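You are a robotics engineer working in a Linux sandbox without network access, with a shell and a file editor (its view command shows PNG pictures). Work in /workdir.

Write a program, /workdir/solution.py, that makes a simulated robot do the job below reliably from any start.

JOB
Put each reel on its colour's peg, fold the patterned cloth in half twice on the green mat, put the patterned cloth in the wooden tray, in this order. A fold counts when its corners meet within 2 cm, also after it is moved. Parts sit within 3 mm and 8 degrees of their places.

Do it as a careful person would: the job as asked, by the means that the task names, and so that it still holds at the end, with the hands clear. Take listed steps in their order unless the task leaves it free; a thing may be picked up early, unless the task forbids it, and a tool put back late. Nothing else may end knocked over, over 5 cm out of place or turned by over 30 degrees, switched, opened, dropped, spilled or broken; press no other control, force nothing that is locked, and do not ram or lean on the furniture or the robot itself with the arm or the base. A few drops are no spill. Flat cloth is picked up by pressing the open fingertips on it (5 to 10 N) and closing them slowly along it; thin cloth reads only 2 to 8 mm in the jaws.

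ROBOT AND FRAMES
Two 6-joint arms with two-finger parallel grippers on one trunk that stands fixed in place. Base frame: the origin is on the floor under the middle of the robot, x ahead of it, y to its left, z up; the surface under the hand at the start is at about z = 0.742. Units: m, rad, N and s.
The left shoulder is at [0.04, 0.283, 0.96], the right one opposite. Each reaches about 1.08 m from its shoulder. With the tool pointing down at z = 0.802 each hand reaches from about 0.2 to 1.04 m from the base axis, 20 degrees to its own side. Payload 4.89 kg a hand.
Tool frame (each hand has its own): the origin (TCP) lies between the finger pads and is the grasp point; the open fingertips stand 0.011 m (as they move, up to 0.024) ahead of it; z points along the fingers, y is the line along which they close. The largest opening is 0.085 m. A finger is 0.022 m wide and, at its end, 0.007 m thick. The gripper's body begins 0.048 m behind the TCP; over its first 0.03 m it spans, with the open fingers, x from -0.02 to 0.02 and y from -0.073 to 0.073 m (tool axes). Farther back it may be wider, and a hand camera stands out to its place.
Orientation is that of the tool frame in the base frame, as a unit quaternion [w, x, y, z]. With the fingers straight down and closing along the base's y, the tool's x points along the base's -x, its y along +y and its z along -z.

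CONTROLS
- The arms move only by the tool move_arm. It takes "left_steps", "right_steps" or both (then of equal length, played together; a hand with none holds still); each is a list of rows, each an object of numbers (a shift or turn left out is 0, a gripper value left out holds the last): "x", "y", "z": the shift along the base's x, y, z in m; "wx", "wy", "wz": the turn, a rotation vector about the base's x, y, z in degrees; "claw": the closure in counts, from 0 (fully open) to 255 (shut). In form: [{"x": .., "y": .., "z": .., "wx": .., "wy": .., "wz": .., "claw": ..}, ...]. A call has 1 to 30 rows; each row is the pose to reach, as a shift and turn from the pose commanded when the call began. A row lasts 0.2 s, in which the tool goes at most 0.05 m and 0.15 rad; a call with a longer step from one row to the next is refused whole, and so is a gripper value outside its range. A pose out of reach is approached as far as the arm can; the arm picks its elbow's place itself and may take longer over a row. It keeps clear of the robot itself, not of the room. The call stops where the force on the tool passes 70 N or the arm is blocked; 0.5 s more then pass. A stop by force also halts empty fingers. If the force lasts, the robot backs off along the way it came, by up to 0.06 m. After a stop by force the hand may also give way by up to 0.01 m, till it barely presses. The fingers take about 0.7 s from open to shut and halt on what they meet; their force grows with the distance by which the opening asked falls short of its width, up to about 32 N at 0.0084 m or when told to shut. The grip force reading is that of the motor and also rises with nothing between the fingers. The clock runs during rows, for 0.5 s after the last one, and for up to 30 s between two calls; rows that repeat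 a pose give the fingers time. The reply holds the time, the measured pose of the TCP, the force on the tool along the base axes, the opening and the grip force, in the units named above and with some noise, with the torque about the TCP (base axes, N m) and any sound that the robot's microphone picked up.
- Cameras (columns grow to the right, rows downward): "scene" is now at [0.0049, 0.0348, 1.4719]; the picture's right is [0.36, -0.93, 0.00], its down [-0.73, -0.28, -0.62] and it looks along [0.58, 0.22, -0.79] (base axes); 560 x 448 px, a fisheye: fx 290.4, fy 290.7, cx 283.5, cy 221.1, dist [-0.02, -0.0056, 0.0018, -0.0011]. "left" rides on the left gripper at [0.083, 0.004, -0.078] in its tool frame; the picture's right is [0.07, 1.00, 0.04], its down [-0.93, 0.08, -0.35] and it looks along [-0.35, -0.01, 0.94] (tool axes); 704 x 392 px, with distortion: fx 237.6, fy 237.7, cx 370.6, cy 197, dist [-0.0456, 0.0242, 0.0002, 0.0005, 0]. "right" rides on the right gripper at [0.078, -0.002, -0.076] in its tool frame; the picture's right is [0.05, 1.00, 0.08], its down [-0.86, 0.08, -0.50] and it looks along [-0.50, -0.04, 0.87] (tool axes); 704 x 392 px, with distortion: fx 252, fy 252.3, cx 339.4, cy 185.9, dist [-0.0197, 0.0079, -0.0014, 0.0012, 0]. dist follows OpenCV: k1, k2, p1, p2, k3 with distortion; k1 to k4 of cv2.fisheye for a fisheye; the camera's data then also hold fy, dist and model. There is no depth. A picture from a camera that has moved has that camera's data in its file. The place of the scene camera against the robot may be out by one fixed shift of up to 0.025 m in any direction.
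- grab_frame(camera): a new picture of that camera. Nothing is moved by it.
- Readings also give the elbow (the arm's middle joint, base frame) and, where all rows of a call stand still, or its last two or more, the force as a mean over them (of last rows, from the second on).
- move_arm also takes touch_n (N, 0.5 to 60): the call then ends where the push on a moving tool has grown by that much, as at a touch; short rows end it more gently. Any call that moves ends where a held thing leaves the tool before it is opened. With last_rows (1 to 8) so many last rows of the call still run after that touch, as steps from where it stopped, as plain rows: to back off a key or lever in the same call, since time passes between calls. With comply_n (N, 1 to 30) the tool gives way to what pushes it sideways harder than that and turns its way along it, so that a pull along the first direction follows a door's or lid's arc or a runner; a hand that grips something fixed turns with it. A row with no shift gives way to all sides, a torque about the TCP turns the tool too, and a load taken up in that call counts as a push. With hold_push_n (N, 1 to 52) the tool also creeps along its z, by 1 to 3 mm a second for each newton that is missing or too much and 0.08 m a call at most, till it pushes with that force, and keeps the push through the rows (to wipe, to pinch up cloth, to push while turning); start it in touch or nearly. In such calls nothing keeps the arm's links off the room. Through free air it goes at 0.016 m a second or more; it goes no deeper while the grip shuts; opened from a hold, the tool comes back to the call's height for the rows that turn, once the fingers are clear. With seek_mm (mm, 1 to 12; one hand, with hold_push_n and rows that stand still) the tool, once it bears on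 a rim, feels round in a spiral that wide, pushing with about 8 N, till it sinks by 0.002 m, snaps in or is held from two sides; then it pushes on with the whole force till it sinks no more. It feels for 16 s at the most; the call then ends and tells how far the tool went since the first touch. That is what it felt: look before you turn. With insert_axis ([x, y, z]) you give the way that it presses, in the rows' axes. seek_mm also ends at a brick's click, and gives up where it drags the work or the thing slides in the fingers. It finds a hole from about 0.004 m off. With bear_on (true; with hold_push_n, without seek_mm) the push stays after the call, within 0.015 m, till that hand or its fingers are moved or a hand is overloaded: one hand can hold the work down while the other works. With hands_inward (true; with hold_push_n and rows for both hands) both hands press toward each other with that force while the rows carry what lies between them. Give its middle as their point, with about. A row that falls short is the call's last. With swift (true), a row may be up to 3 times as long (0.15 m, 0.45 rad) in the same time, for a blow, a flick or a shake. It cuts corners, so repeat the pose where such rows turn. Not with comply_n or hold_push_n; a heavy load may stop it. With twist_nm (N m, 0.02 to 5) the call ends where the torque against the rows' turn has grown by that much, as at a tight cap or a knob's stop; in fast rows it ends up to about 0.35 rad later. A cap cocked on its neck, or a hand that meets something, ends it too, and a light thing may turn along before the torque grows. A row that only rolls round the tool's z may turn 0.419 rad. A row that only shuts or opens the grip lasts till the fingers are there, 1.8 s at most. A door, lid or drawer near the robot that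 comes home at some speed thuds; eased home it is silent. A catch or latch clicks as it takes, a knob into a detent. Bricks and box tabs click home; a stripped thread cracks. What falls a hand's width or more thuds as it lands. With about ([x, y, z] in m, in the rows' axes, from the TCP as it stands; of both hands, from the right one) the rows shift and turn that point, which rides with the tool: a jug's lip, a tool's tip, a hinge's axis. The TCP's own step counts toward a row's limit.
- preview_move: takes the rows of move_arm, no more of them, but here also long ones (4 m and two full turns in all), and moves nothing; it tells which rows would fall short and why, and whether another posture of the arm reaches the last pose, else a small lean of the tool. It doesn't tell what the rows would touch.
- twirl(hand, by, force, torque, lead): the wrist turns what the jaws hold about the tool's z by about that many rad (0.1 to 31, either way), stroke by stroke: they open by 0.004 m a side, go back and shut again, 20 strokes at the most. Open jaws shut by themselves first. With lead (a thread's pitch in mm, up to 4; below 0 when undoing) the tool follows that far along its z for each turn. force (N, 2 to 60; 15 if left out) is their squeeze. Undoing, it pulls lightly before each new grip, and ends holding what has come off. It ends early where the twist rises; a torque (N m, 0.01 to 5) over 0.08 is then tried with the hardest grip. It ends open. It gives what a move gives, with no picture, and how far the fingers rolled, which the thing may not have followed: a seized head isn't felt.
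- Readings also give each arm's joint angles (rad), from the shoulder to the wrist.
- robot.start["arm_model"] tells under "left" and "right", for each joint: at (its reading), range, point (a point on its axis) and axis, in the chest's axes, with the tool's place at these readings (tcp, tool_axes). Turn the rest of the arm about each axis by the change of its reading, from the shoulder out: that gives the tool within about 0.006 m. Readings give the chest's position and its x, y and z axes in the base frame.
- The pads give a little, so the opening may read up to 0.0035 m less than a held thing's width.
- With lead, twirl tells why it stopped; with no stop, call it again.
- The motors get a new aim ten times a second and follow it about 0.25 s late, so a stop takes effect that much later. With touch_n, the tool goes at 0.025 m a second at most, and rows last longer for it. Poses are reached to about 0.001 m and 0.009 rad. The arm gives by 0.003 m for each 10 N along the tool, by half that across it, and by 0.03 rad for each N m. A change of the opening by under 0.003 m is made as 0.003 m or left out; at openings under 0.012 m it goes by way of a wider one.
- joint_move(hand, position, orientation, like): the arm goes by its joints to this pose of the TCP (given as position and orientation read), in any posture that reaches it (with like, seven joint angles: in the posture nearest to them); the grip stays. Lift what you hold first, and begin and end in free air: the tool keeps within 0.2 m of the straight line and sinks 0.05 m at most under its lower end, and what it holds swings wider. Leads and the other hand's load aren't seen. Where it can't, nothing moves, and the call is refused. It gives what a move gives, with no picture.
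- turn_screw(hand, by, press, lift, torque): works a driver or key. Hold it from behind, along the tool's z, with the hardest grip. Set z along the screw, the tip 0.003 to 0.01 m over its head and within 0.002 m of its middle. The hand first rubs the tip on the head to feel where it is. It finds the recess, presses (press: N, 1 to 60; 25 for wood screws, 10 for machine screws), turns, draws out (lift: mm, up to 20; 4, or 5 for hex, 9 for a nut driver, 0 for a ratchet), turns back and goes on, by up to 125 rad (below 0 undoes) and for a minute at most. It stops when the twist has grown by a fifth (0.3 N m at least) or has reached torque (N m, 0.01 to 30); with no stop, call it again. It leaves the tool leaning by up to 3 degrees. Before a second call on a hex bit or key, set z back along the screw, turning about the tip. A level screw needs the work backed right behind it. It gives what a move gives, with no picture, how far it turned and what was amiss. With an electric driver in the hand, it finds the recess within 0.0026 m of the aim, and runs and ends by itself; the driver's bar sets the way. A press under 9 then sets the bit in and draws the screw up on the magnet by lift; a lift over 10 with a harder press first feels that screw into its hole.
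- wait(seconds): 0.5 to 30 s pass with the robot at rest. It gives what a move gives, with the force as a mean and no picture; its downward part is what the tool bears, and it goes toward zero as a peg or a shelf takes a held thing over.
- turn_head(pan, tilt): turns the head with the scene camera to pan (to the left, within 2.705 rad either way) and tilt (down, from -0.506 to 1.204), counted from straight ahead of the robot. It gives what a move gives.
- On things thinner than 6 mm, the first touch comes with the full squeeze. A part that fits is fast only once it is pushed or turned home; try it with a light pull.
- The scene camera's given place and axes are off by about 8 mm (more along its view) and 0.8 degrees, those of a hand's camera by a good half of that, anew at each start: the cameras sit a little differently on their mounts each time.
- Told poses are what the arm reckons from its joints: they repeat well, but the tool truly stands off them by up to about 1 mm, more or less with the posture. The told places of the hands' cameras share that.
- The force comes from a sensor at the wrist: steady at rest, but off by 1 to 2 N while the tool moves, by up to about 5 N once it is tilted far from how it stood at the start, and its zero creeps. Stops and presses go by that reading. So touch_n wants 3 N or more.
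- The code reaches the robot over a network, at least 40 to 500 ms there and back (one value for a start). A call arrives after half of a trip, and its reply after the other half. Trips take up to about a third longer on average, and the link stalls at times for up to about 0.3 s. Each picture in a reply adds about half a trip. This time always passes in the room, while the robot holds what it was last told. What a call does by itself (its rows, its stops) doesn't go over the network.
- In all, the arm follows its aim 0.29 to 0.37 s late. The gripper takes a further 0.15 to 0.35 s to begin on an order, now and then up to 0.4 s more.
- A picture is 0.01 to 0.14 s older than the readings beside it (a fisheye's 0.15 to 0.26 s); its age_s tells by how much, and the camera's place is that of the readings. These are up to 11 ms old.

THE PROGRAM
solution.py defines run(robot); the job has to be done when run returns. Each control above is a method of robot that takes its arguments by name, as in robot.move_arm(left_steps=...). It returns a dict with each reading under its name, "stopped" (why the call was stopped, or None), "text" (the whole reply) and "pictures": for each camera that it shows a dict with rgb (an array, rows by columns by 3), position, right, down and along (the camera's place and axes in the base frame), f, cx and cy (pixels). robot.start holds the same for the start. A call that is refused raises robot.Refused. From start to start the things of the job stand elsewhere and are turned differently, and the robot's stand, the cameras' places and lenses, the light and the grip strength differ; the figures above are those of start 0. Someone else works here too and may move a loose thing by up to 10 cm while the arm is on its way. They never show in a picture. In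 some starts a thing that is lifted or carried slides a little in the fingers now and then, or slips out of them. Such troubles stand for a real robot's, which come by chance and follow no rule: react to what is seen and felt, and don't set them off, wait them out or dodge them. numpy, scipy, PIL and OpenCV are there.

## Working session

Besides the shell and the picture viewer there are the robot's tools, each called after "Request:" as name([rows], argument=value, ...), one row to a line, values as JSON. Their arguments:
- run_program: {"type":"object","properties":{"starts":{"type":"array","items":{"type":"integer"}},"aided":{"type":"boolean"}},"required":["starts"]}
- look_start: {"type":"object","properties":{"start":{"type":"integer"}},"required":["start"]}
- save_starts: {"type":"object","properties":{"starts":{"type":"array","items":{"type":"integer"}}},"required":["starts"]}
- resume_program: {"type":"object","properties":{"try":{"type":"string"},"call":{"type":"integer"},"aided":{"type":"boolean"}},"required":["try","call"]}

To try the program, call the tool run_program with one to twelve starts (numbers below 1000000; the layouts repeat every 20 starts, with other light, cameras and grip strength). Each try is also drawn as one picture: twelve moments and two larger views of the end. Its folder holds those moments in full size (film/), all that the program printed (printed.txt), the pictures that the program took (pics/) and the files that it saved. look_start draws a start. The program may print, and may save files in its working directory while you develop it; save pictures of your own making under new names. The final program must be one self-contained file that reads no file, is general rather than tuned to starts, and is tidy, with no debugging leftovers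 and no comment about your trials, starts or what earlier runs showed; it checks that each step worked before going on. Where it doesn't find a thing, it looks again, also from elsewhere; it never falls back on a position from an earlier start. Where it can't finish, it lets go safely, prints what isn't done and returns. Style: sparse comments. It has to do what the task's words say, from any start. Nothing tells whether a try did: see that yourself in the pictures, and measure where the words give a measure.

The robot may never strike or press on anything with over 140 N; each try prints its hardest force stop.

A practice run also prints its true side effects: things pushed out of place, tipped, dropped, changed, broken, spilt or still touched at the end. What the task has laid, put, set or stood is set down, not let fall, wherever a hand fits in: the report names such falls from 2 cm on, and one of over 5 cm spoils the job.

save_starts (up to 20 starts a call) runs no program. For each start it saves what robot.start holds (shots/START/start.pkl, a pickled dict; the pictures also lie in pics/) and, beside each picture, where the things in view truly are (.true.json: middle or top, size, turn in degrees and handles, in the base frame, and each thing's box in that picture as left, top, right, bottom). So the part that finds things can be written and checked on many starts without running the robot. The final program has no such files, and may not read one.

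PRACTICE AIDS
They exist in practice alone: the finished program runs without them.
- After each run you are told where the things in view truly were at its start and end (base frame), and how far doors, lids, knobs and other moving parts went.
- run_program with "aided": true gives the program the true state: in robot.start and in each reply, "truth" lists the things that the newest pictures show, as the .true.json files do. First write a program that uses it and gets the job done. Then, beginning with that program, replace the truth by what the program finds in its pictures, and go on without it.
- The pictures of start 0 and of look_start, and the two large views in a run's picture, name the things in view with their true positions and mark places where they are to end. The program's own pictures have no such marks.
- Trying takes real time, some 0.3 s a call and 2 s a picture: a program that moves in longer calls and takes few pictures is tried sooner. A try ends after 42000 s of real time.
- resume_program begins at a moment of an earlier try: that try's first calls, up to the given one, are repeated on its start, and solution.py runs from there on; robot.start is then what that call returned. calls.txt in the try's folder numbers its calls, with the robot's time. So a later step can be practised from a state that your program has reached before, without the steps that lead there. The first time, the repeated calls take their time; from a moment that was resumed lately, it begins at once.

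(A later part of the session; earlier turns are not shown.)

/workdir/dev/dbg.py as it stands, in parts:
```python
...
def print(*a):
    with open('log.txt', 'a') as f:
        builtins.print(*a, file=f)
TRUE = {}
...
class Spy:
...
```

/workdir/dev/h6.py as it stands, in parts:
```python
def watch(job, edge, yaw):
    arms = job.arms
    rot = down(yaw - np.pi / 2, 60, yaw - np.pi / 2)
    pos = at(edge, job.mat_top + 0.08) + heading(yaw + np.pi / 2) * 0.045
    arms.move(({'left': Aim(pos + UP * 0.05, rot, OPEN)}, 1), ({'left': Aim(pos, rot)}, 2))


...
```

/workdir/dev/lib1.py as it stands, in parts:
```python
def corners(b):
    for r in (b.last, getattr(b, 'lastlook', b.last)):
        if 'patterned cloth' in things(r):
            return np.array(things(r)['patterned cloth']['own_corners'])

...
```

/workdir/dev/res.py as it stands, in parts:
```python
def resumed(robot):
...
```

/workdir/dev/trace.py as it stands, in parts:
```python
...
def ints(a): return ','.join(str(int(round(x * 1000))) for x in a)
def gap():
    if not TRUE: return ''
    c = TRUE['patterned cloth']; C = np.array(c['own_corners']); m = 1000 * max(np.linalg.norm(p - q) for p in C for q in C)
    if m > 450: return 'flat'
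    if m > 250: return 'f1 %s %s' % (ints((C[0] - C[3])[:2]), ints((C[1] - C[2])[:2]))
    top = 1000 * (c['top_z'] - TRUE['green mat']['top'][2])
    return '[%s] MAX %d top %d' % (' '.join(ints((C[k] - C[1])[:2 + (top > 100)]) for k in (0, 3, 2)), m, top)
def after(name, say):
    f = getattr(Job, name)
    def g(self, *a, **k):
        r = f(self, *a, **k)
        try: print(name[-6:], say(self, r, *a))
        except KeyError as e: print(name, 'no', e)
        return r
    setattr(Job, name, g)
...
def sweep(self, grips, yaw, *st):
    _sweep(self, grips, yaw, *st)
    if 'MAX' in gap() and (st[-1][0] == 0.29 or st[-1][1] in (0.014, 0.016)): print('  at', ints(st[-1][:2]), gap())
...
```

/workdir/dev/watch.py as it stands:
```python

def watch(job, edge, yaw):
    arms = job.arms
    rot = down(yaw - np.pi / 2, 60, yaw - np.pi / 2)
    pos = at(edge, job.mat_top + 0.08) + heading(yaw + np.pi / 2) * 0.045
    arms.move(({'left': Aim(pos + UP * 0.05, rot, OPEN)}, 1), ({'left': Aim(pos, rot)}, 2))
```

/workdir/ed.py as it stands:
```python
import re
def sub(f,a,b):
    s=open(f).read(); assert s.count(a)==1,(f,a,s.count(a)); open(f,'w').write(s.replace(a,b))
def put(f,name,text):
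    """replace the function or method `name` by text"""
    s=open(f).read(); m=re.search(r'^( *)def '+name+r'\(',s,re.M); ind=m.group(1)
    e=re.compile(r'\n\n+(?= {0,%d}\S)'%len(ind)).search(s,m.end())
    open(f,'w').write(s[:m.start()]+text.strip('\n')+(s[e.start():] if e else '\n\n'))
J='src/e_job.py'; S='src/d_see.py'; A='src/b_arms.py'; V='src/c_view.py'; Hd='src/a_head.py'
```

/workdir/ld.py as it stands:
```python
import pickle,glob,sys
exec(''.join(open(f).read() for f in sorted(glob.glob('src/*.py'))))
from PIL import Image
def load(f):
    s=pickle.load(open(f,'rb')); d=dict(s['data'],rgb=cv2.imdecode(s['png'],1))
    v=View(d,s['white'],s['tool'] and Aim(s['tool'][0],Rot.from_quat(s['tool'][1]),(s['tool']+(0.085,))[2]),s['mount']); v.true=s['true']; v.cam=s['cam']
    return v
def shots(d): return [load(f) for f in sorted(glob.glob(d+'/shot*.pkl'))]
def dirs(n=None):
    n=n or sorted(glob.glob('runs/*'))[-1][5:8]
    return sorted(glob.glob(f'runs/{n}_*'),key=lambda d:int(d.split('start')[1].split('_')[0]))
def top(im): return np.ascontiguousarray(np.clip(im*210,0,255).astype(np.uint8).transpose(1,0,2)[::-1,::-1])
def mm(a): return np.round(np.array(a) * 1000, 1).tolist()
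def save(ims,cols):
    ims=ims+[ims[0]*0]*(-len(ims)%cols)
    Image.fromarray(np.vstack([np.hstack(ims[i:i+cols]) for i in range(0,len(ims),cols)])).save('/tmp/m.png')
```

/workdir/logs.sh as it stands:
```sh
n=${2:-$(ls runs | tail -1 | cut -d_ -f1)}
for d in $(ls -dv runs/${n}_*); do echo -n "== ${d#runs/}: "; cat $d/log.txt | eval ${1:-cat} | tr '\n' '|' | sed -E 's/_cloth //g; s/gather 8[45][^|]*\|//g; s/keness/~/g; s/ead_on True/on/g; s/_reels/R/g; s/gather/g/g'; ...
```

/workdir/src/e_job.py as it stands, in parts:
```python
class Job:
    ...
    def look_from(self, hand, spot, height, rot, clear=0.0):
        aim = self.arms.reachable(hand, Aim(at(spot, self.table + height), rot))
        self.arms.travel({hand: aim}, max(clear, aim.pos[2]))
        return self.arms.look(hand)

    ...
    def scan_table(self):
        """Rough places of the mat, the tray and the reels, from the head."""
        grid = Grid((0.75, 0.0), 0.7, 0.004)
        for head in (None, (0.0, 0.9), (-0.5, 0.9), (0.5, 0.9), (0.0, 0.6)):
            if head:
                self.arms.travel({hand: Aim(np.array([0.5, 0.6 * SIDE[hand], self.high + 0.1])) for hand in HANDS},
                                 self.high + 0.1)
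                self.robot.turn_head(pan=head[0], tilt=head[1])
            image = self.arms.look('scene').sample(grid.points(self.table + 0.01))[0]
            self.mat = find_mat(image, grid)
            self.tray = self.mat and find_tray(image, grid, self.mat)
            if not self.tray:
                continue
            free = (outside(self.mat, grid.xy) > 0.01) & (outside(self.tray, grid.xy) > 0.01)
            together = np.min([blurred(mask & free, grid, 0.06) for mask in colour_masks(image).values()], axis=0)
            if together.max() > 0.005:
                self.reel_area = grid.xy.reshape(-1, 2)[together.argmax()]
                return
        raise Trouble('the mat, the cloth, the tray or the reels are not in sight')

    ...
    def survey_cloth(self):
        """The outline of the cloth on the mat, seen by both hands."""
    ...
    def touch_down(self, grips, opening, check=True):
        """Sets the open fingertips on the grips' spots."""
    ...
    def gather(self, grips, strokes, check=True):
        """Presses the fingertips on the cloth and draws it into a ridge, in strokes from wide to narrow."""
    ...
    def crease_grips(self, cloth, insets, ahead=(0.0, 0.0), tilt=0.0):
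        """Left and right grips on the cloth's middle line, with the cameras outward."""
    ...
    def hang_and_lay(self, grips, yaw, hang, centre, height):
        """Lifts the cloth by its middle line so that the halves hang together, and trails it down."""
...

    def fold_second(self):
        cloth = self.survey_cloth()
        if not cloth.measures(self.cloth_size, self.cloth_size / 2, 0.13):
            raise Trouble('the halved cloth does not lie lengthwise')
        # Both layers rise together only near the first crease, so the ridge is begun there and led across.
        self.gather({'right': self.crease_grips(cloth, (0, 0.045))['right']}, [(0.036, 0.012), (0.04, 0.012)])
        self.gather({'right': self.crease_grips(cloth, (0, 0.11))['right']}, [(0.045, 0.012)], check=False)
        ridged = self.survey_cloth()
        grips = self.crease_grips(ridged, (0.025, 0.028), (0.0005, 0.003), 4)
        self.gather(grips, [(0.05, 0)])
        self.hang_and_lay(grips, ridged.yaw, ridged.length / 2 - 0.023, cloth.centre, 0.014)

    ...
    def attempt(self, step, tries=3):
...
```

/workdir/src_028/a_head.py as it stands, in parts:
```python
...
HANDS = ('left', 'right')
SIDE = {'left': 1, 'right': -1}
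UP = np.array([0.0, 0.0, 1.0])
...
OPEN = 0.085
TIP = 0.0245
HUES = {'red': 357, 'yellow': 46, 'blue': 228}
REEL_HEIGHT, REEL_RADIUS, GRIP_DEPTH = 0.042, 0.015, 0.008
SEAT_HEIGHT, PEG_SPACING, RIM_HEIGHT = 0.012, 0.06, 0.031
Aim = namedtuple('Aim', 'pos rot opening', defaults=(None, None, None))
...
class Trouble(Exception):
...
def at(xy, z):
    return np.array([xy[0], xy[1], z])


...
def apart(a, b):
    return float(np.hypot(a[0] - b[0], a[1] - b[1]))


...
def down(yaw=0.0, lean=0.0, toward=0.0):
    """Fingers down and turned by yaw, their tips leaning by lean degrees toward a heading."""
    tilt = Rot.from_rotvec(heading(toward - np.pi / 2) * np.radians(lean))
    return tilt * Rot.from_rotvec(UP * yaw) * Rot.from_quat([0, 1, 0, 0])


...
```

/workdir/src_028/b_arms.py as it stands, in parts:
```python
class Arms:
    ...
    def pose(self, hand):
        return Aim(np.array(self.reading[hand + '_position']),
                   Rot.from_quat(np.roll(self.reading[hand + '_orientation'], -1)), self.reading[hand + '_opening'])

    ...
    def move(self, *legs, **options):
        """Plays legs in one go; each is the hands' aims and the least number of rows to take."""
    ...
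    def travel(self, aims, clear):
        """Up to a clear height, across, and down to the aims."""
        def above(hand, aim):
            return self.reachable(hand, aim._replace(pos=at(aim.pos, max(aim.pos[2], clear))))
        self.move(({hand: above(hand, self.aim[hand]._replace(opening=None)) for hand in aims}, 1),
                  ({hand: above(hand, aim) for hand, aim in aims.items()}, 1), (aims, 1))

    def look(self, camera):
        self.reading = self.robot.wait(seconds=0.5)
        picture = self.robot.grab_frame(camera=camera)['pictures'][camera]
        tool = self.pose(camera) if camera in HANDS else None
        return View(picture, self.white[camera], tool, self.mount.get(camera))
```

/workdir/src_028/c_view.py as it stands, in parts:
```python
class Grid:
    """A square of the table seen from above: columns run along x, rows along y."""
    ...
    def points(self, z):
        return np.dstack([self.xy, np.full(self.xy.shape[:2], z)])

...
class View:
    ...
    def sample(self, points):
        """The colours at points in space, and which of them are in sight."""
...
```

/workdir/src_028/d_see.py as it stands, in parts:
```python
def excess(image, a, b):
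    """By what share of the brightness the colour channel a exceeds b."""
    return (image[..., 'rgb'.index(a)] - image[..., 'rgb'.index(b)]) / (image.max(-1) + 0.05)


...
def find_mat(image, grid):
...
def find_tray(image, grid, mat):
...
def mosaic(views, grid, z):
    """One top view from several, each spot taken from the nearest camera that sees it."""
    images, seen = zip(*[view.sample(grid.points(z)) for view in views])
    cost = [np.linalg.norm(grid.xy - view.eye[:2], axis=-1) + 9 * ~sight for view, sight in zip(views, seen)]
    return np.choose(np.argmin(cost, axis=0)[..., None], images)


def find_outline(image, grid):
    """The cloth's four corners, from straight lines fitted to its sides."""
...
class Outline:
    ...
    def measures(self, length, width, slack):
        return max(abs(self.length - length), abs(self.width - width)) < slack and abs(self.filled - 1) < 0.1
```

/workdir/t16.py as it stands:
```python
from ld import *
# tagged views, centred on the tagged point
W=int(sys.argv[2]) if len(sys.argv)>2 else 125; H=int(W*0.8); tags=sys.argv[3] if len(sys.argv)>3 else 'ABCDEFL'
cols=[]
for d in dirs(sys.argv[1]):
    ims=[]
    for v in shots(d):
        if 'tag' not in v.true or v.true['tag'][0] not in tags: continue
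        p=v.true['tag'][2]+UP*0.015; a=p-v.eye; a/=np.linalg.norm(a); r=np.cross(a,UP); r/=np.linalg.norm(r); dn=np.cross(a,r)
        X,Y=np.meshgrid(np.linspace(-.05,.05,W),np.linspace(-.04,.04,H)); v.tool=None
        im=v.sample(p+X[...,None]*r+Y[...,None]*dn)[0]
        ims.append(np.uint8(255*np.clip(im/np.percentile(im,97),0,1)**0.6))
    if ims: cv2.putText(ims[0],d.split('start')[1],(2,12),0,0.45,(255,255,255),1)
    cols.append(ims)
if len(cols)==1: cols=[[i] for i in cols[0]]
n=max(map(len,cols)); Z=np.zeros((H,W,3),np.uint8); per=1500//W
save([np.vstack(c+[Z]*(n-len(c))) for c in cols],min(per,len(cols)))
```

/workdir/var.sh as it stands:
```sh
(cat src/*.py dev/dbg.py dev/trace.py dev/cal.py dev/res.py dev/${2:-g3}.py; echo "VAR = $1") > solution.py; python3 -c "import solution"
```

```bash
cd /workdir && (cat dev/watch.py; cat <<'EOF'

_station = station
def station(grip, yaw, ahead, height, lean, opening=None):
    aim = _station(grip, yaw, ahead, height, lean, opening)
    return aim._replace(pos=aim.pos - aim.rot.apply(UP * (grip.opening or 0)))

def wide_gather(job, grips, wide):
    job.touch_down(grips, wide, False)
    openings = [None] * 4 + list(np.arange(wide, 0.055, -0.004)[1:]) + [0.05, 0.04, 0.027, 0.013] + [0] * 5
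    job.arms.move(*[(dict.fromkeys(grips, Aim(opening=o)), 1) for o in openings], hold_push_n=6)

def fold2(job, inset=0.04, lift=0.03, wide=0.07):
    arms = job.arms
    cloth = job.survey_cloth(); yaw = cloth.yaw
    def see(tag):
        TRUE['tag'] = (tag, 0, at(cloth.middle['left'], job.mat_top)); arms.look('left'); del TRUE['tag']
    watch(job, cloth.middle['left'], yaw)
    job.gather({'right': job.crease_grips(cloth, (0, 0.012))['right']}, [(0.036, 0.012)], False)
    right = {'right': job.crease_grips(cloth, (0, inset), (0, 0.002), 6)['right']}
    job.gather(right, [(0.04, 0)], False); see('A')
    job.sweep(right, yaw, (0, lift, 0, 4)); see('A')
    view = job.look_from('left', cloth.middle['left'] + (0, 0.06), 0.25, down(-np.pi / 2))
    grid = Grid(cloth.centre, 0.3, 0.0015)
    ridged = find_outline(mosaic([view], grid, job.mat_top + 0.003), grid)
    C = np.array(TRUE['patterned cloth']['own_corners'])
    length = apart(*ridged.corners[:2]); print('L', ints([length, apart(C[0], C[1])]), 'err', ints(ridged.middle['left'] - C.mean(0)[:2]), 'moved', ints(ridged.middle['left'] - cloth.middle['left']))
    ridged.yaw = yaw
    left = {'left': job.crease_grips(ridged, (0.025, 0), (0.0005, 0), 6)['left']}
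    wide_gather(job, left, wide)
    offset = (job.cloth_size - length + wide - 0.064) / 2
    job.hang_and_lay(dict(left, right=right['right']._replace(opening=offset)), yaw, (length - wide) / 2 + 0.002, cloth.centre, 0.014)
    job.survey_cloth()

def run(robot):
    job = Job(Spy(robot))
    try:
        for step in (job.get_bearings, job.fold_first, job.turn_half): job.attempt(step)
        fold2(job)
    except Exception:
        import traceback; print([l.strip()[:90] for l in traceback.format_exc().split('\n') if l.strip()[:1] not in '~^F'][-3:])
EOF
) > dev/h6.py && (cat dev/h6.py; echo "
def run(robot):
    fold2(resumed(robot))") > dev/h6r.py && bash var.sh 0 h6r
```

```text
(no output)
```

Request:
resume_program(try="045_start1103", call=228, aided=true)

```text
start 1103: the program ran to its end; ended at 545 s after 37 calls; force stops 0; side effects: none; picture: runs/057_start1103/film.png
truly, at the start (base frame, m): blue thread reel middle [0.664, -0.271, 0.755], turned 95.0 degrees; yellow thread reel middle [0.63, -0.125, 0.755], turned -1.0 degrees; red thread reel middle [0.651, -0.188, 0.755], turned 104.0 degrees; patterned cloth middle [0.785, 0.15, 0.736], its own corners [[0.971, -0.022, 0.735], [0.96, 0.334, 0.735], [0.6, 0.324, 0.735], [0.612, -0.036, 0.735]], 100% lying open; green mat top [0.765, 0.145, 0.735], turned 92.0 degrees; order tray top [0.861, -0.249, 0.738], turned -99.0 degrees; reel holder middle [0.59, -0.267, 0.755], turned -78.0 degrees; wooden tray middle [0.861, -0.249, 0.748], turned -99.0 degrees
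truly, at the end (base frame, m): blue thread reel middle [0.578, -0.207, 0.768], turned -153.0 degrees; yellow thread reel middle [0.59, -0.268, 0.768], turned -43.0 degrees; patterned cloth middle [0.708, 0.124, 0.74], its own corners [[0.775, 0.222, 0.737], [0.77, 0.224, 0.735], [0.783, 0.218, 0.736], [0.778, 0.21, 0.736]], 23% lying open; green mat top [0.765, 0.145, 0.735], turned 92.0 degrees; order tray top [0.861, -0.249, 0.738], turned -99.0 degrees; wooden tray middle [0.861, -0.249, 0.748], turned -99.0 degrees; glue bottle middle [1.026, 0.523, 0.82], turned -136.0 degrees; teal t-shirt middle [0.734, 0.608, 0.759], its own corners (two of the hem, then the upper outer ends) [[0.752, 0.601, 0.734], [0.715, 0.658, 0.734], [0.692, 0.693, 0.738], [0.803, 0.538, 0.734]], the middle of its top edge [0.728, 0.723, 0.734], 24% lying open; reel holder middle [0.59, -0.267, 0.755], turned -78.0 degrees
```

```bash
cd /workdir && bash logs.sh; python3 t16.py 057 300
```

```text
== 057_start1103: 176,354,174,358 0.97 f1 -1,8 0,4|L 334,329 err 0,28 moved 2,-14|176,176,170,166 0.93 [5,-2 8,-14 13,-6] MAX 16 top 28|
```

View /tmp/m.png

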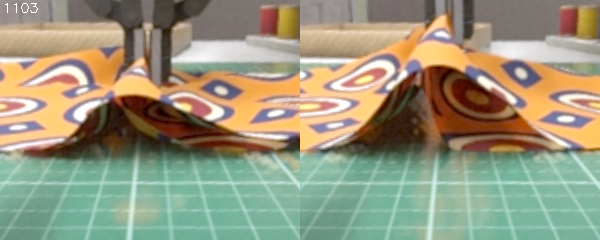

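```bash
cd /workdir && cat src/*.py dev/dbg.py dev/trace.py dev/h6.py > solution.py && python3 -c "import solution"
```

```text
(no output)
```

Request:
run_program(starts=[1007,1016,1100,1104,1118,1201,1205,1208,1214,1206,1209,1210], aided=true)

```text
start 1007: the program ran to its end; ended at 199 s after 99 calls; force stops 0; side effects: none; picture: runs/058_start1007/film.png
truly, at the start (base frame, m): blue thread reel middle [0.631, -0.308, 0.76], turned 126.0 degrees; yellow thread reel middle [0.63, -0.049, 0.76], turned 78.0 degrees; red thread reel middle [0.637, -0.209, 0.76], turned -101.0 degrees; patterned cloth middle [0.782, 0.22, 0.741], its own corners [[0.969, 0.049, 0.741], [0.956, 0.405, 0.741], [0.596, 0.393, 0.741], [0.61, 0.034, 0.741]], 100% lying open; green mat top [0.759, 0.205, 0.74], turned 90.0 degrees; order tray top [0.805, -0.187, 0.743], turned -86.0 degrees; wooden tray middle [0.805, -0.187, 0.753], turned -86.0 degrees; reel holder middle [0.56, -0.179, 0.76], turned -80.0 degrees
truly, at the end (base frame, m): blue thread reel middle [0.631, -0.308, 0.76], turned 126.0 degrees; yellow thread reel middle [0.63, -0.049, 0.76], turned 78.0 degrees; red thread reel middle [0.637, -0.209, 0.76], turned -101.0 degrees; patterned cloth middle [0.708, 0.151, 0.745], its own corners [[0.769, 0.247, 0.741], [0.786, 0.232, 0.741], [0.812, 0.224, 0.741], [0.768, 0.25, 0.741]], 24% lying open; green mat top [0.759, 0.205, 0.74], turned 90.0 degrees; order tray top [0.805, -0.187, 0.743], turned -86.0 degrees; wooden tray middle [0.805, -0.187, 0.753], turned -86.0 degrees; reel holder middle [0.56, -0.179, 0.76], turned -80.0 degrees; teal t-shirt middle [0.749, 0.669, 0.764], its own corners (two of the hem, then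 the upper outer ends) [[0.766, 0.661, 0.74], [0.732, 0.719, 0.74], [0.711, 0.756, 0.744], [0.814, 0.596, 0.739]], the middle of its top edge [0.748, 0.784, 0.74], 24% lying open

start 1016: the program ran to its end; ended at 199 s after 99 calls; force stops 0; side effects: none; picture: runs/058_start1016/film.png
truly, at the start (base frame, m): blue thread reel middle [0.678, -0.112, 0.76], turned -13.0 degrees; yellow thread reel middle [0.694, -0.024, 0.76], turned -53.0 degrees; red thread reel middle [0.661, -0.283, 0.76], turned 4.0 degrees; patterned cloth middle [0.76, 0.255, 0.741], its own corners [[0.955, 0.092, 0.741], [0.925, 0.448, 0.741], [0.566, 0.419, 0.741], [0.596, 0.061, 0.741]], 100% lying open; green mat top [0.762, 0.237, 0.741], turned 95.0 degrees; order tray top [0.858, -0.146, 0.744], turned -81.0 degrees; reel holder middle [0.606, -0.164, 0.76], turned -70.0 degrees; wooden tray middle [0.858, -0.146, 0.754], turned -81.0 degrees
truly, at the end (base frame, m): blue thread reel middle [0.678, -0.112, 0.76], turned -13.0 degrees; yellow thread reel middle [0.694, -0.024, 0.76], turned -53.0 degrees; red thread reel middle [0.661, -0.283, 0.76], turned 4.0 degrees; patterned cloth middle [0.697, 0.146, 0.745], its own corners [[0.749, 0.248, 0.741], [0.784, 0.228, 0.741], [0.778, 0.24, 0.741], [0.759, 0.241, 0.741]], 23% lying open; green mat top [0.762, 0.237, 0.741], turned 95.0 degrees; order tray top [0.858, -0.146, 0.744], turned -81.0 degrees; spray bottle middle [0.911, 0.675, 0.873], turned 131.0 degrees; reel holder middle [0.606, -0.164, 0.76], turned -70.0 degrees; wooden tray middle [0.858, -0.146, 0.754], turned -81.0 degrees; teal t-shirt middle [0.709, 0.698, 0.764], its own corners (two of the hem, then the upper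 outer ends) [[0.727, 0.692, 0.74], [0.688, 0.747, 0.74], [0.663, 0.781, 0.744], [0.781, 0.631, 0.739]], the middle of its top edge [0.698, 0.812, 0.74], 24% lying open

start 1100: the program ran to its end; ended at 213 s after 99 calls; force stops 0; side effects: none; picture: runs/058_start1100/film.png
truly, at the start (base frame, m): blue thread reel middle [0.511, -0.238, 0.764], turned 43.0 degrees; yellow thread reel middle [0.513, -0.086, 0.764], turned -180.0 degrees; red thread reel middle [0.533, -0.286, 0.764], turned -100.0 degrees; patterned cloth middle [0.649, 0.188, 0.745], its own corners [[0.844, 0.025, 0.744], [0.814, 0.38, 0.744], [0.455, 0.352, 0.744], [0.485, -0.006, 0.744]], 100% lying open; green mat top [0.665, 0.164, 0.744], turned 87.0 degrees; order tray top [0.73, -0.232, 0.748], turned -92.0 degrees; wooden tray middle [0.73, -0.232, 0.758], turned -92.0 degrees; reel holder middle [0.453, -0.223, 0.764], turned -96.0 degrees
truly, at the end (base frame, m): blue thread reel middle [0.511, -0.238, 0.764], turned 43.0 degrees; yellow thread reel middle [0.513, -0.086, 0.764], turned -180.0 degrees; red thread reel middle [0.533, -0.286, 0.764], turned -100.0 degrees; patterned cloth middle [0.629, 0.173, 0.75], its own corners [[0.703, 0.272, 0.744], [0.689, 0.268, 0.744], [0.714, 0.253, 0.744], [0.705, 0.257, 0.745]], 23% lying open; green mat top [0.665, 0.164, 0.744], turned 87.0 degrees; order tray top [0.73, -0.232, 0.748], turned -92.0 degrees; wooden tray middle [0.73, -0.232, 0.758], turned -92.0 degrees; teal t-shirt middle [0.673, 0.628, 0.768], its own corners (two of the hem, then the upper outer ends) [[0.69, 0.619, 0.743], [0.659, 0.679, 0.744], [0.639, 0.716, 0.748], [0.736, 0.552, 0.743]], the middle of its top edge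 [0.678, 0.743, 0.744], 24% lying open; reel holder middle [0.453, -0.223, 0.764], turned -96.0 degrees

start 1104: the program ran to its end; ended at 211 s after 99 calls; force stops 0; side effects: none; picture: runs/058_start1104/film.png
truly, at the start (base frame, m): blue thread reel middle [0.48, -0.326, 0.756], turned -170.0 degrees; yellow thread reel middle [0.597, -0.225, 0.756], turned 92.0 degrees; red thread reel middle [0.514, -0.054, 0.756], turned -139.0 degrees; patterned cloth middle [0.686, 0.193, 0.739], its own corners [[0.883, 0.033, 0.738], [0.849, 0.388, 0.738], [0.49, 0.355, 0.738], [0.524, -0.003, 0.738]], 100% lying open; green mat top [0.709, 0.191, 0.738], turned 87.0 degrees; order tray top [0.77, -0.222, 0.741], turned -100.0 degrees; reel holder middle [0.485, -0.194, 0.756], turned -87.0 degrees; wooden tray middle [0.77, -0.222, 0.752], turned -100.0 degrees
truly, at the end (base frame, m): blue thread reel middle [0.48, -0.326, 0.756], turned -170.0 degrees; yellow thread reel middle [0.597, -0.225, 0.756], turned 92.0 degrees; red thread reel middle [0.514, -0.054, 0.756], turned -139.0 degrees; patterned cloth middle [0.672, 0.2, 0.743], its own corners [[0.746, 0.295, 0.741], [0.727, 0.277, 0.738], [0.746, 0.29, 0.739], [0.74, 0.289, 0.74]], 23% lying open; green mat top [0.709, 0.191, 0.738], turned 87.0 degrees; order tray top [0.77, -0.222, 0.741], turned -100.0 degrees; wooden tray middle [0.77, -0.222, 0.752], turned -100.0 degrees; spray bottle middle [0.951, 0.601, 0.871], turned 45.0 degrees; teal t-shirt middle [0.72, 0.655, 0.762], its own corners (two of the hem, then the upper outer ends) [[0.737, 0.647, 0.737], [0.706, 0.707, 0.737], [0.686, 0.744, 0.741], [0.782, 0.579, 0.737]], the middle of its top edge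 [0.725, 0.77, 0.737], 24% lying open; reel holder middle [0.485, -0.194, 0.756], turned -87.0 degrees

start 1118: the program ran to its end; ended at 237 s after 111 calls; force stops 0; side effects: none; picture: runs/058_start1118/film.png
truly, at the start (base frame, m): blue thread reel middle [0.624, -0.299, 0.762], turned 177.0 degrees; yellow thread reel middle [0.695, -0.226, 0.762], turned 150.0 degrees; red thread reel middle [0.646, -0.027, 0.762], turned -31.0 degrees; patterned cloth middle [0.823, 0.25, 0.743], its own corners [[1.006, 0.075, 0.743], [1.0, 0.431, 0.743], [0.64, 0.426, 0.743], [0.647, 0.066, 0.743]], 100% lying open; green mat top [0.82, 0.226, 0.743], turned 91.0 degrees; order tray top [0.895, -0.16, 0.746], turned -78.0 degrees; reel holder middle [0.631, -0.169, 0.762], turned -88.0 degrees; wooden tray middle [0.895, -0.16, 0.756], turned -78.0 degrees
truly, at the end (base frame, m): blue thread reel middle [0.624, -0.299, 0.762], turned 177.0 degrees; yellow thread reel middle [0.695, -0.226, 0.762], turned 150.0 degrees; red thread reel middle [0.646, -0.027, 0.762], turned -31.0 degrees; patterned cloth middle [0.719, 0.11, 0.75], its own corners [[0.783, 0.211, 0.744], [0.773, 0.2, 0.743], [0.796, 0.202, 0.743], [0.79, 0.203, 0.744]], 22% lying open; green mat top [0.82, 0.226, 0.743], turned 91.0 degrees; order tray top [0.895, -0.16, 0.746], turned -78.0 degrees; reel holder middle [0.631, -0.169, 0.762], turned -88.0 degrees; glue bottle middle [0.981, 0.641, 0.828], turned 102.0 degrees; wooden tray middle [0.895, -0.16, 0.756], turned -78.0 degrees; teal t-shirt middle [0.798, 0.69, 0.766], its own corners (two of the hem, then the upper outer ends) [[0.815, 0.682, 0.742], [0.78, 0.74, 0.742], [0.758, 0.776, 0.746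], [0.865, 0.618, 0.741]], the middle of its top edge [0.794, 0.804, 0.742], 24% lying open

start 1201: the program ran to its end; ended at 157 s after 89 calls; force stops 0; side effects: wax print is still touched; picture: runs/058_start1201/film.png
truly, at the start (base frame, m): blue thread reel middle [0.503, -0.255, 0.756], turned -80.0 degrees; yellow thread reel middle [0.604, -0.213, 0.756], turned 123.0 degrees; red thread reel middle [0.538, -0.109, 0.756], turned -39.0 degrees; patterned cloth middle [0.608, 0.254, 0.739], its own corners [[0.822, 0.116, 0.738], [0.748, 0.465, 0.738], [0.395, 0.392, 0.738], [0.47, 0.041, 0.738]], 100% lying open; green mat top [0.623, 0.28, 0.738], turned 95.0 degrees; order tray top [0.765, -0.091, 0.741], turned -77.0 degrees; wooden tray middle [0.765, -0.091, 0.751], turned -77.0 degrees; reel holder middle [0.468, -0.113, 0.756], turned -94.0 degrees
truly, at the end (base frame, m): red thread reel middle [0.538, -0.109, 0.756], turned -39.0 degrees; patterned cloth middle [0.62, 0.259, 0.744], its own corners [[0.781, 0.338, 0.739], [0.45, 0.315, 0.739], [0.45, 0.324, 0.738], [0.783, 0.339, 0.738]], 44% lying open; green mat top [0.623, 0.28, 0.738], turned 95.0 degrees; order tray top [0.765, -0.091, 0.741], turned -77.0 degrees; wooden tray middle [0.765, -0.091, 0.751], turned -77.0 degrees; reel holder middle [0.468, -0.113, 0.756], turned -94.0 degrees; teal t-shirt middle [0.567, 0.741, 0.762], its own corners (two of the hem, then the upper outer ends) [[0.586, 0.735, 0.737], [0.546, 0.79, 0.738], [0.521, 0.824, 0.742], [0.64, 0.675, 0.737]], the middle of its top edge [0.556, 0.856, 0.738], 24% lying open; glue bottle middle [0.899, 0.632, 0.824], turned 101.0 degrees

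start 1205: the program ran to its end; ended at 181 s after 99 calls; force stops 0; side effects: none; picture: runs/058_start1205/film.png
truly, at the start (base frame, m): blue thread reel middle [0.62, -0.15, 0.769], turned -14.0 degrees; yellow thread reel middle [0.698, -0.206, 0.769], turned 22.0 degrees; red thread reel middle [0.672, -0.262, 0.769], turned -8.0 degrees; patterned cloth middle [0.833, 0.081, 0.749], its own corners [[1.003, -0.107, 0.748], [1.023, 0.249, 0.748], [0.663, 0.27, 0.748], [0.643, -0.089, 0.748]], 100% lying open; green mat top [0.814, 0.082, 0.748], turned 84.0 degrees; order tray top [0.868, -0.332, 0.751], turned -85.0 degrees; reel holder middle [0.58, -0.289, 0.769], turned -108.0 degrees; glue bottle middle [0.649, 0.53, 0.834], turned -61.0 degrees
truly, at the end (base frame, m): blue thread reel middle [0.62, -0.15, 0.769], turned -14.0 degrees; yellow thread reel middle [0.698, -0.206, 0.769], turned 22.0 degrees; red thread reel middle [0.672, -0.262, 0.769], turned -8.0 degrees; patterned cloth middle [0.757, 0.075, 0.752], its own corners [[0.827, 0.171, 0.753], [0.828, 0.162, 0.748], [0.83, 0.17, 0.752], [0.828, 0.167, 0.752]], 23% lying open; green mat top [0.814, 0.082, 0.748], turned 84.0 degrees; order tray top [0.868, -0.332, 0.751], turned -85.0 degrees; wooden tray middle [0.868, -0.332, 0.762], turned -85.0 degrees; spray bottle middle [1.034, 0.508, 0.881], turned -169.0 degrees; glue bottle middle [0.649, 0.53, 0.834], turned -61.0 degrees; teal t-shirt middle [0.848, 0.545, 0.772], its own corners (two of the hem, then the upper outer ends) [[0.865, 0.536, 0.747], [0.836, 0.597, 0.747], [0.818, 0.635, 0.751], [0.906, 0.466, 0.747]], the middle of its top edge [0.858, 0.66, 0.748], 24% lying open; reel holder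 middle [0.58, -0.289, 0.769], turned -108.0 degrees

start 1208: the program ran to its end; ended at 244 s after 99 calls; force stops 0; side effects: none; picture: runs/058_start1208/film.png
truly, at the start (base frame, m): blue thread reel middle [0.624, -0.442, 0.766], turned -121.0 degrees; yellow thread reel middle [0.612, -0.255, 0.766], turned 4.0 degrees; red thread reel middle [0.575, -0.441, 0.766], turned -9.0 degrees; patterned cloth middle [0.689, 0.089, 0.746], its own corners [[0.873, -0.085, 0.746], [0.865, 0.272, 0.746], [0.505, 0.265, 0.746], [0.513, -0.095, 0.746]], 100% lying open; green mat top [0.679, 0.07, 0.746], turned 93.0 degrees; order tray top [0.793, -0.321, 0.748], turned -81.0 degrees; reel holder middle [0.516, -0.332, 0.766], turned -92.0 degrees; wooden tray middle [0.793, -0.321, 0.758], turned -81.0 degrees
truly, at the end (base frame, m): blue thread reel middle [0.624, -0.442, 0.766], turned -121.0 degrees; yellow thread reel middle [0.612, -0.255, 0.766], turned 4.0 degrees; red thread reel middle [0.575, -0.441, 0.766], turned -9.0 degrees; patterned cloth middle [0.646, 0.076, 0.75], its own corners [[0.705, 0.181, 0.747], [0.702, 0.173, 0.746], [0.715, 0.173, 0.746], [0.71, 0.175, 0.747]], 23% lying open; green mat top [0.679, 0.07, 0.746], turned 93.0 degrees; order tray top [0.793, -0.321, 0.748], turned -81.0 degrees; wooden tray middle [0.793, -0.321, 0.758], turned -81.0 degrees; reel holder middle [0.516, -0.332, 0.766], turned -92.0 degrees; teal t-shirt middle [0.642, 0.533, 0.769], its own corners (two of the hem, then the upper outer ends) [[0.66, 0.526, 0.745], [0.623, 0.583, 0.745], [0.599, 0.618, 0.749], [0.712, 0.464, 0.744]], the middle of its top edge [0.635, 0.648, 0.745], 24% lying open

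start 1214: the program ran to its end; ended at 241 s after 99 calls; force stops 0; side effects: none; picture: runs/058_start1214/film.png
truly, at the start (base frame, m): blue thread reel middle [0.665, -0.45, 0.759], turned 54.0 degrees; yellow thread reel middle [0.75, -0.246, 0.759], turned -2.0 degrees; red thread reel middle [0.747, -0.363, 0.759], turned -70.0 degrees; patterned cloth middle [0.871, 0.029, 0.739], its own corners [[1.057, -0.144, 0.739], [1.046, 0.213, 0.739], [0.686, 0.203, 0.739], [0.697, -0.157, 0.739]], 100% lying open; green mat top [0.845, 0.058, 0.738], turned 88.0 degrees; order tray top [0.964, -0.324, 0.741], turned -82.0 degrees; reel holder middle [0.648, -0.324, 0.759], turned -87.0 degrees
truly, at the end (base frame, m): blue thread reel middle [0.665, -0.45, 0.759], turned 54.0 degrees; yellow thread reel middle [0.75, -0.246, 0.759], turned -2.0 degrees; red thread reel middle [0.747, -0.363, 0.759], turned -70.0 degrees; patterned cloth middle [0.77, 0.03, 0.745], its own corners [[0.815, 0.142, 0.739], [0.84, 0.114, 0.739], [0.859, 0.111, 0.739], [0.83, 0.128, 0.739]], 24% lying open; green mat top [0.845, 0.058, 0.738], turned 88.0 degrees; order tray top [0.964, -0.324, 0.741], turned -82.0 degrees; spray bottle middle [1.039, 0.449, 0.871], turned -45.0 degrees; glue bottle middle [0.653, 0.46, 0.824], turned -117.0 degrees; wooden tray middle [0.964, -0.324, 0.75], turned -82.0 degrees; reel holder middle [0.648, -0.324, 0.759], turned -87.0 degrees; teal t-shirt middle [0.845, 0.522, 0.762], its own corners (two of the hem, then the upper outer ends) [[0.862, 0.514, 0.737], [0.829, 0.573, 0.738], [0.809, 0.61, 0.742], [0.909, 0.447, 0.737]], the middle of its top edge [0.847, 0.637, 0.738], 24% lying open

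start 1206: the program ran to its end; ended at 236 s after 99 calls; force stops 0; side effects: none; picture: runs/058_start1206/film.png
truly, at the start (base frame, m): blue thread reel middle [0.616, -0.16, 0.754], turned -153.0 degrees; yellow thread reel middle [0.634, -0.303, 0.754], turned 115.0 degrees; red thread reel middle [0.616, -0.356, 0.754], turned -1.0 degrees; patterned cloth middle [0.767, 0.149, 0.736], its own corners [[0.966, -0.007, 0.735], [0.925, 0.347, 0.735], [0.568, 0.307, 0.735], [0.609, -0.05, 0.735]], 100% lying open; green mat top [0.742, 0.143, 0.735], turned 90.0 degrees; order tray top [0.817, -0.251, 0.738], turned -95.0 degrees; reel holder middle [0.554, -0.249, 0.754], turned -89.0 degrees; wooden tray middle [0.817, -0.251, 0.747], turned -95.0 degrees
truly, at the end (base frame, m): blue thread reel middle [0.616, -0.16, 0.754], turned -153.0 degrees; yellow thread reel middle [0.634, -0.303, 0.754], turned 115.0 degrees; red thread reel middle [0.616, -0.356, 0.754], turned -1.0 degrees; patterned cloth middle [0.708, 0.142, 0.741], its own corners [[0.782, 0.231, 0.736], [0.758, 0.245, 0.735], [0.77, 0.248, 0.735], [0.796, 0.224, 0.735]], 24% lying open; green mat top [0.742, 0.143, 0.735], turned 90.0 degrees; order tray top [0.817, -0.251, 0.738], turned -95.0 degrees; wooden tray middle [0.817, -0.251, 0.747], turned -95.0 degrees; teal t-shirt middle [0.727, 0.607, 0.759], its own corners (two of the hem, then the upper outer ends) [[0.745, 0.599, 0.734], [0.71, 0.657, 0.734], [0.688, 0.693, 0.738], [0.793, 0.534, 0.734]], the middle of its top edge [0.726, 0.722, 0.734], 24% lying open; reel holder middle [0.554, -0.249, 0.754], turned -89.0 degrees

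start 1209: the program ran to its end; ended at 2 s after 2 calls; force stops 0; side effects: none; picture: runs/058_start1209/film.png
truly, at the start (base frame, m): blue thread reel middle [0.597, -0.213, 0.763], turned 74.0 degrees; yellow thread reel middle [0.635, -0.397, 0.763], turned -141.0 degrees; red thread reel middle [0.712, -0.254, 0.763], turned -41.0 degrees; patterned cloth middle [0.827, 0.021, 0.744], its own corners [[0.997, -0.167, 0.744], [1.018, 0.188, 0.744], [0.658, 0.211, 0.744], [0.637, -0.148, 0.744]], 100% lying open; green mat top [0.81, 0.024, 0.743], turned 84.0 degrees; order tray top [0.869, -0.354, 0.746], turned -91.0 degrees; reel holder middle [0.571, -0.346, 0.763], turned -95.0 degrees; wooden tray middle [0.869, -0.354, 0.756], turned -91.0 degrees
truly, at the end (base frame, m): blue thread reel middle [0.597, -0.213, 0.763], turned 74.0 degrees; yellow thread reel middle [0.635, -0.397, 0.763], turned -141.0 degrees; red thread reel middle [0.712, -0.254, 0.763], turned -41.0 degrees; patterned cloth middle [0.827, 0.021, 0.744], its own corners [[0.997, -0.167, 0.744], [1.018, 0.188, 0.744], [0.658, 0.211, 0.744], [0.637, -0.148, 0.744]], 100% lying open; green mat top [0.81, 0.024, 0.743], turned 84.0 degrees; order tray top [0.869, -0.354, 0.746], turned -91.0 degrees; reel holder middle [0.571, -0.346, 0.763], turned -95.0 degrees; wooden tray middle [0.869, -0.354, 0.756], turned -91.0 degrees

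start 1210: the program ran to its end; ended at 184 s after 99 calls; force stops 0; side effects: none; picture: runs/058_start1210/film.png
truly, at the start (base frame, m): blue thread reel middle [0.705, -0.115, 0.756], turned -115.0 degrees; yellow thread reel middle [0.678, -0.184, 0.756], turned -122.0 degrees; red thread reel middle [0.709, -0.067, 0.756], turned 31.0 degrees; patterned cloth middle [0.752, 0.193, 0.737], its own corners [[0.951, 0.035, 0.736], [0.912, 0.39, 0.736], [0.554, 0.352, 0.736], [0.593, -0.005, 0.736]], 100% lying open; green mat top [0.77, 0.221, 0.736], turned 94.0 degrees; order tray top [0.914, -0.16, 0.74], turned -101.0 degrees; reel holder middle [0.601, -0.185, 0.756], turned -75.0 degrees
truly, at the end (base frame, m): blue thread reel middle [0.705, -0.115, 0.756], turned -115.0 degrees; yellow thread reel middle [0.678, -0.184, 0.756], turned -122.0 degrees; red thread reel middle [0.709, -0.067, 0.756], turned 31.0 degrees; patterned cloth middle [0.695, 0.138, 0.741], its own corners [[0.749, 0.242, 0.74], [0.755, 0.237, 0.736], [0.764, 0.24, 0.738], [0.753, 0.235, 0.738]], 24% lying open; green mat top [0.77, 0.221, 0.736], turned 94.0 degrees; order tray top [0.914, -0.16, 0.74], turned -101.0 degrees; reel holder middle [0.601, -0.185, 0.756], turned -75.0 degrees; wooden tray middle [0.914, -0.16, 0.75], turned -101.0 degrees; teal t-shirt middle [0.727, 0.683, 0.76], its own corners (two of the hem, then the upper outer ends) [[0.745, 0.676, 0.735], [0.707, 0.732, 0.736], [0.683, 0.767, 0.74], [0.798, 0.614, 0.735]], the middle of its top edge [0.719, 0.797, 0.736], 24% lying open
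```

```bash
cd /workdir && bash logs.sh "grep -vE 'keness 0.[89]|flat|gather' | sed -E 's/.* f1/f1/'"; python3 t16.py 058 250
```

```text
== 058_start1007: f1 -6,-3 -2,-2|f1 2,-7 2,-3|L 300,323 err 17,17 moved 14,-14|189,184,172,165 0.91 [-17,15 -18,18 26,-8] MAX 51 top 25|
== 058_start1016: f1 2,1 -4,1|f1 -2,2 0,-4|L 317,337 err 15,29 moved 12,-8|174,179,169,160 0.93 [-35,20 -25,13 -6,12] MAX 40 top 38|
== 058_start1100: f1 10,1 7,1|f1 1,11 1,7|L 330,327 err 2,22 moved -2,-12|176,172,172,164 0.94 [14,4 16,-11 25,-15] MAX 29 top 34|
== 058_start1104: f1 8,1 4,1|f1 0,8 0,4|L 328,325 err 0,22 moved -4,-11|180,161,172,166 0.94 [19,18 13,12 19,13] MAX 26 top 26|
== 058_start1118: f1 7,4 -6,3|f1 -4,7 -4,-7|L 344,332 err -1,24 moved -5,-11|171,163,176,163 0.94 [10,11 17,3 23,2] MAX 23 top 22|
== 058_start1201: f1 -3,0 -7,-1|f1 1,-4 1,-6|L 354,341 err -6,33 moved -7,-7|   STOP 157.2 stopped in row 7 (left hand): the held thing left the tool; the commanded pose is now the measured one|['job.arms.move(*[(dict.fromkeys(grips, Aim(opening=o)), 1) for o in openings], hold_push_n=', "raise Retry('something slipped out of the fingers')", '<run_path>.Retry: something slipped out of the fingers']|
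== 058_start1205: f1 3,2 -2,1|f1 -2,3 -2,-2|L 326,319 err -1,14 moved -3,-12|177,167,172,156 0.94 [-1,9 0,5 2,8] MAX 10 top 29|
== 058_start1206: f1 -3,-3 -1,-2|f1 3,-3 3,-1|L 357,340 err -3,31 moved -8,-5|189,191,169,146 0.94 [24,-14 38,-21 12,3] MAX 43 top 27|
== 058_start1208: f1 1,0 -2,0|f1 0,1 1,-2|L 325,323 err -3,19 moved -3,-12|183,167,173,164 0.94 [3,8 8,2 13,0] MAX 13 top 22|
== 058_start1209: ['return aim._replace(pos=aim.pos - self.overreach(hand, aim))', 'wrist = aim.pos - aim.rot.apply(UP * 0.242) - (0.06, 0.42 * SIDE[hand], 0.96)', "AttributeError: 'NoneType' object has no attribute 'apply'"]|
== 058_start1210: f1 -2,-2 -2,-2|f1 1,-2 1,-2|L 342,337 err 0,25 moved -8,-13|179,176,182,152 0.94 [-6,5 -2,-2 9,3] MAX 15 top 18|
== 058_start1214: f1 6,0 4,0|f1 0,5 1,4|L 306,326 err 11,19 moved 1,-9|193,176,167,158 0.96 [-25,28 -10,14 19,-3] MAX 53 top 25|
```

View /tmp/m.png

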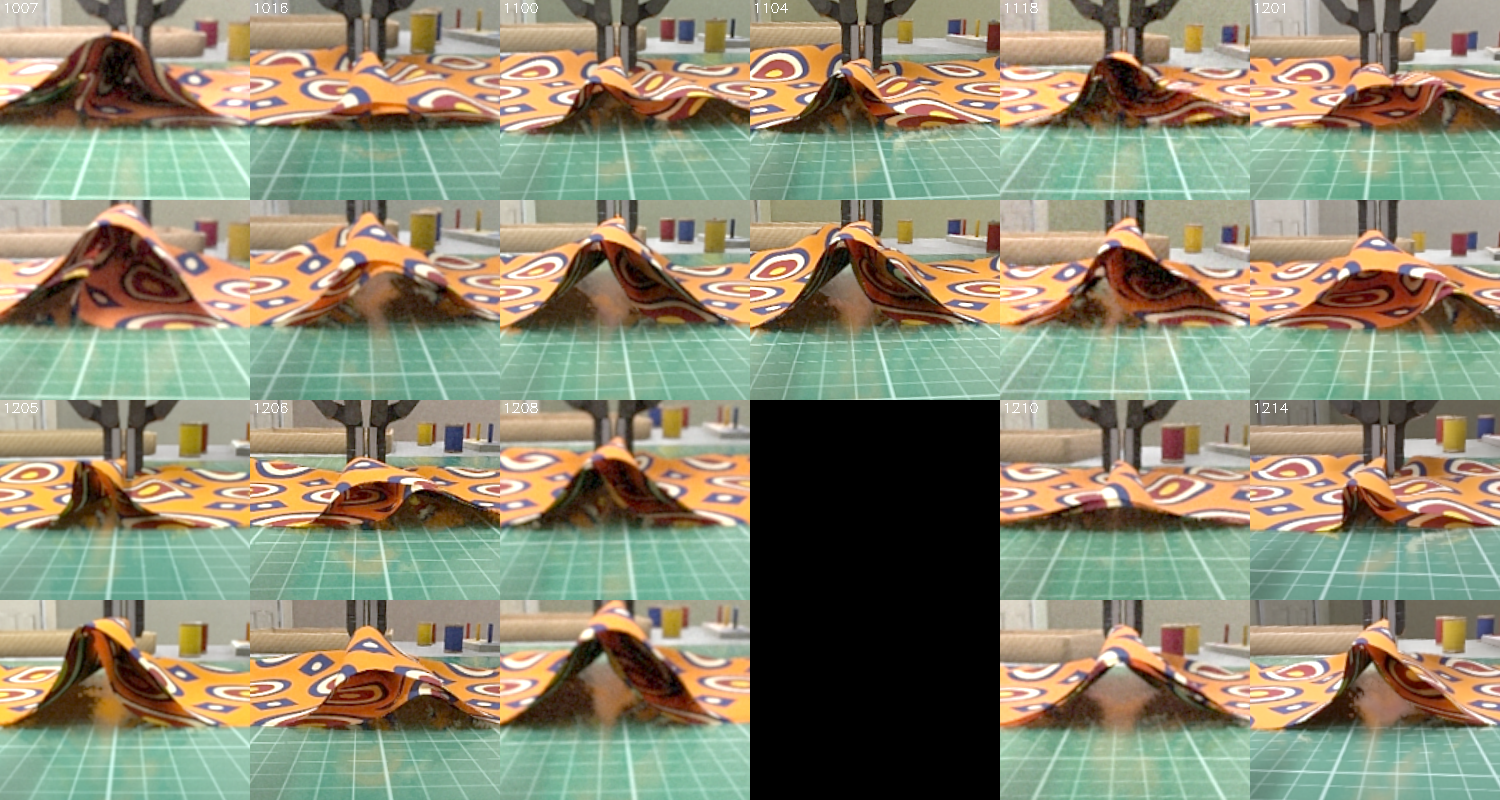

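```bash
cd /workdir && cp -r src src_045 && cat > /tmp/e.py <<'EOF'
from ed import *
sub(J,"""                self.arms.travel({hand: Aim(np.array([0.5, 0.6 * SIDE[hand], self.high + 0.1])) for hand in HANDS},
                                 self.high + 0.1)
""","""                aside = {hand: Aim(at((0.5, 0.6 * side), self.high + 0.1), down()) for hand, side in SIDE.items()}
                self.arms.travel(aside, self.high + 0.1)
""")
sub(Hd,"TIP = 0.0245\n","TIP = 0.0245\nCLOSING = (0.076, 0.072, 0.068, 0.063, 0.057, 0.049, 0.038, 0.025, 0.012, 0, 0, 0, 0, 0)\n")
put(J,'gather','''
    def draw_in(self, hands, narrow):
        """Closes the pressed fingertips along the cloth, going on if the call is cut short."""
        for _ in range(3):
            wide = max(self.arms.pose(hand).opening for hand in hands)
            openings = [None] * 4 + [opening for opening in CLOSING if narrow <= opening < max(wide - 0.003, 0.001)]
            with suppress(Retry):
                self.arms.move(*[(dict.fromkeys(hands, Aim(opening=opening)), 1) for opening in openings], hold_push_n=6)
                return

    def gather(self, grips, strokes, check=True):
        """Presses the fingertips on the cloth and draws it into a ridge, in strokes from wide to narrow."""
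        arms = self.arms
        places = self.touch_down(grips, strokes[0][0], check)
        for k, (wide, narrow) in enumerate(strokes):
            if k:
                arms.move(({hand: Aim(arms.aim[hand].pos - UP * 0.002, opening=wide) for hand in grips}, 1))
            self.draw_in(grips, narrow)
            if narrow:
                raised = {hand: Aim(at(places[hand], arms.pose(hand).pos[2] + 0.006), grips[hand].rot) for hand in grips}
                arms.move((raised, 2), (dict.fromkeys(grips, Aim(opening=0.04)), 1))
''')
put(J,'fold_second','''
    def raise_ridge(self, cloth):
        """Both layers rise together only at the first crease, so a tent lifted there leads the ridge across."""
        self.gather({'right': self.crease_grips(cloth, (0, 0.012))['right']}, [(0.036, 0.012)])
        left, right = ({hand: grip} for hand, grip in self.crease_grips(cloth, (0.035, 0.04), (-0.002, 0.002), 8).items())
        self.gather(right, [(0.04, 0)], check=False)
        self.sweep(right, cloth.yaw, (0, 0.038, 0, 4))
        self.gather(left, [(0.08, 0.012)], check=False)
        self.sweep(right, cloth.yaw, (0, 0.012, 0, 4), (0, 0.012, 0, 3, 0.04))

    def fold_second(self):
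        cloth = self.survey_cloth()
        if not cloth.measures(self.cloth_size, self.cloth_size / 2, 0.13):
            raise Trouble('the halved cloth does not lie lengthwise')
        self.raise_ridge(cloth)
        ridged = self.survey_cloth()
        grips = self.crease_grips(ridged, (0.025, 0.028), (0.0005, 0.003), 4)
        self.gather(grips, [(0.045, 0)])
        self.hang_and_lay(grips, ridged.yaw, ridged.length / 2 - 0.02, cloth.centre, 0.014)
''')
EOF
PYTHONPATH=. python3 /tmp/e.py && cat > dev/h7.py <<'EOF'

after('crease_grips', lambda s, r, c, ins, *a: '' if ins != (0.025, 0.028) else 'err ' + ints(c.middle['left'] - np.mean(TRUE['patterned cloth']['own_corners'], 0)[:2]))
_lik = Job.likeness
def likeness(self, hand, spot):
    if hand == 'left' and 'flat' not in gap(): TRUE['tag'] = ('L', 0, spot + (0, 0.02, 0))
    r = _lik(self, hand, spot); TRUE.pop('tag', 0)
    return r
Job.likeness = likeness
def fail():
    import traceback; print([l.strip()[:90] for l in traceback.format_exc().split('\n') if l.strip()[:1] not in '~^F'][-3:])
def run(robot):
    job = Job(Spy(robot)) if robot.start['t'] < 1 else resumed(robot)
    steps = (job.get_bearings, job.survey_tray, job.fold_first, job.turn_half) if robot.start['t'] < 1 else ()
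    try:
        for step in steps + (job.fold_second, job.turn_quarter, job.trail_into_tray, job.check_tray): job.attempt(step)
        print('END', gap())
    except Exception: fail()
EOF
bash var.sh 0 h7; cat > /tmp/q.py <<'EOF'
from ld import *
v=shots('runs/058_start1209')[0]; grid=Grid((0.75,0),0.7,0.004); im=v.sample(grid.points(0.752))[0]
mat=find_mat(im,grid); print(mat, mat and find_tray(im,grid,mat))
wood=(excess(im,'r','b')>0.22)&(excess(im,'r','g')>0.08)
save([top(im),top(np.dstack([wood]*3)*1.0)],2)
EOF
PYTHONPATH=. python3 /tmp/q.py
```

```text
Traceback (most recent call last):
  File "/tmp/q.py", line 1, in <module>
    from ld import *
  File "/workdir/ld.py", line 2, in <module>
    exec(''.join(open(f).read() for f in sorted(glob.glob('src/*.py'))))
    ~~~~^^^^^^^^^^^^^^^^^^^^^^^^^^^^^^^^^^^^^^^^^^^^^^^^^^^^^^^^^^^^^^^^
  File "<string>", line 6, in <module>
ModuleNotFoundError: No module named 'cv2'
```

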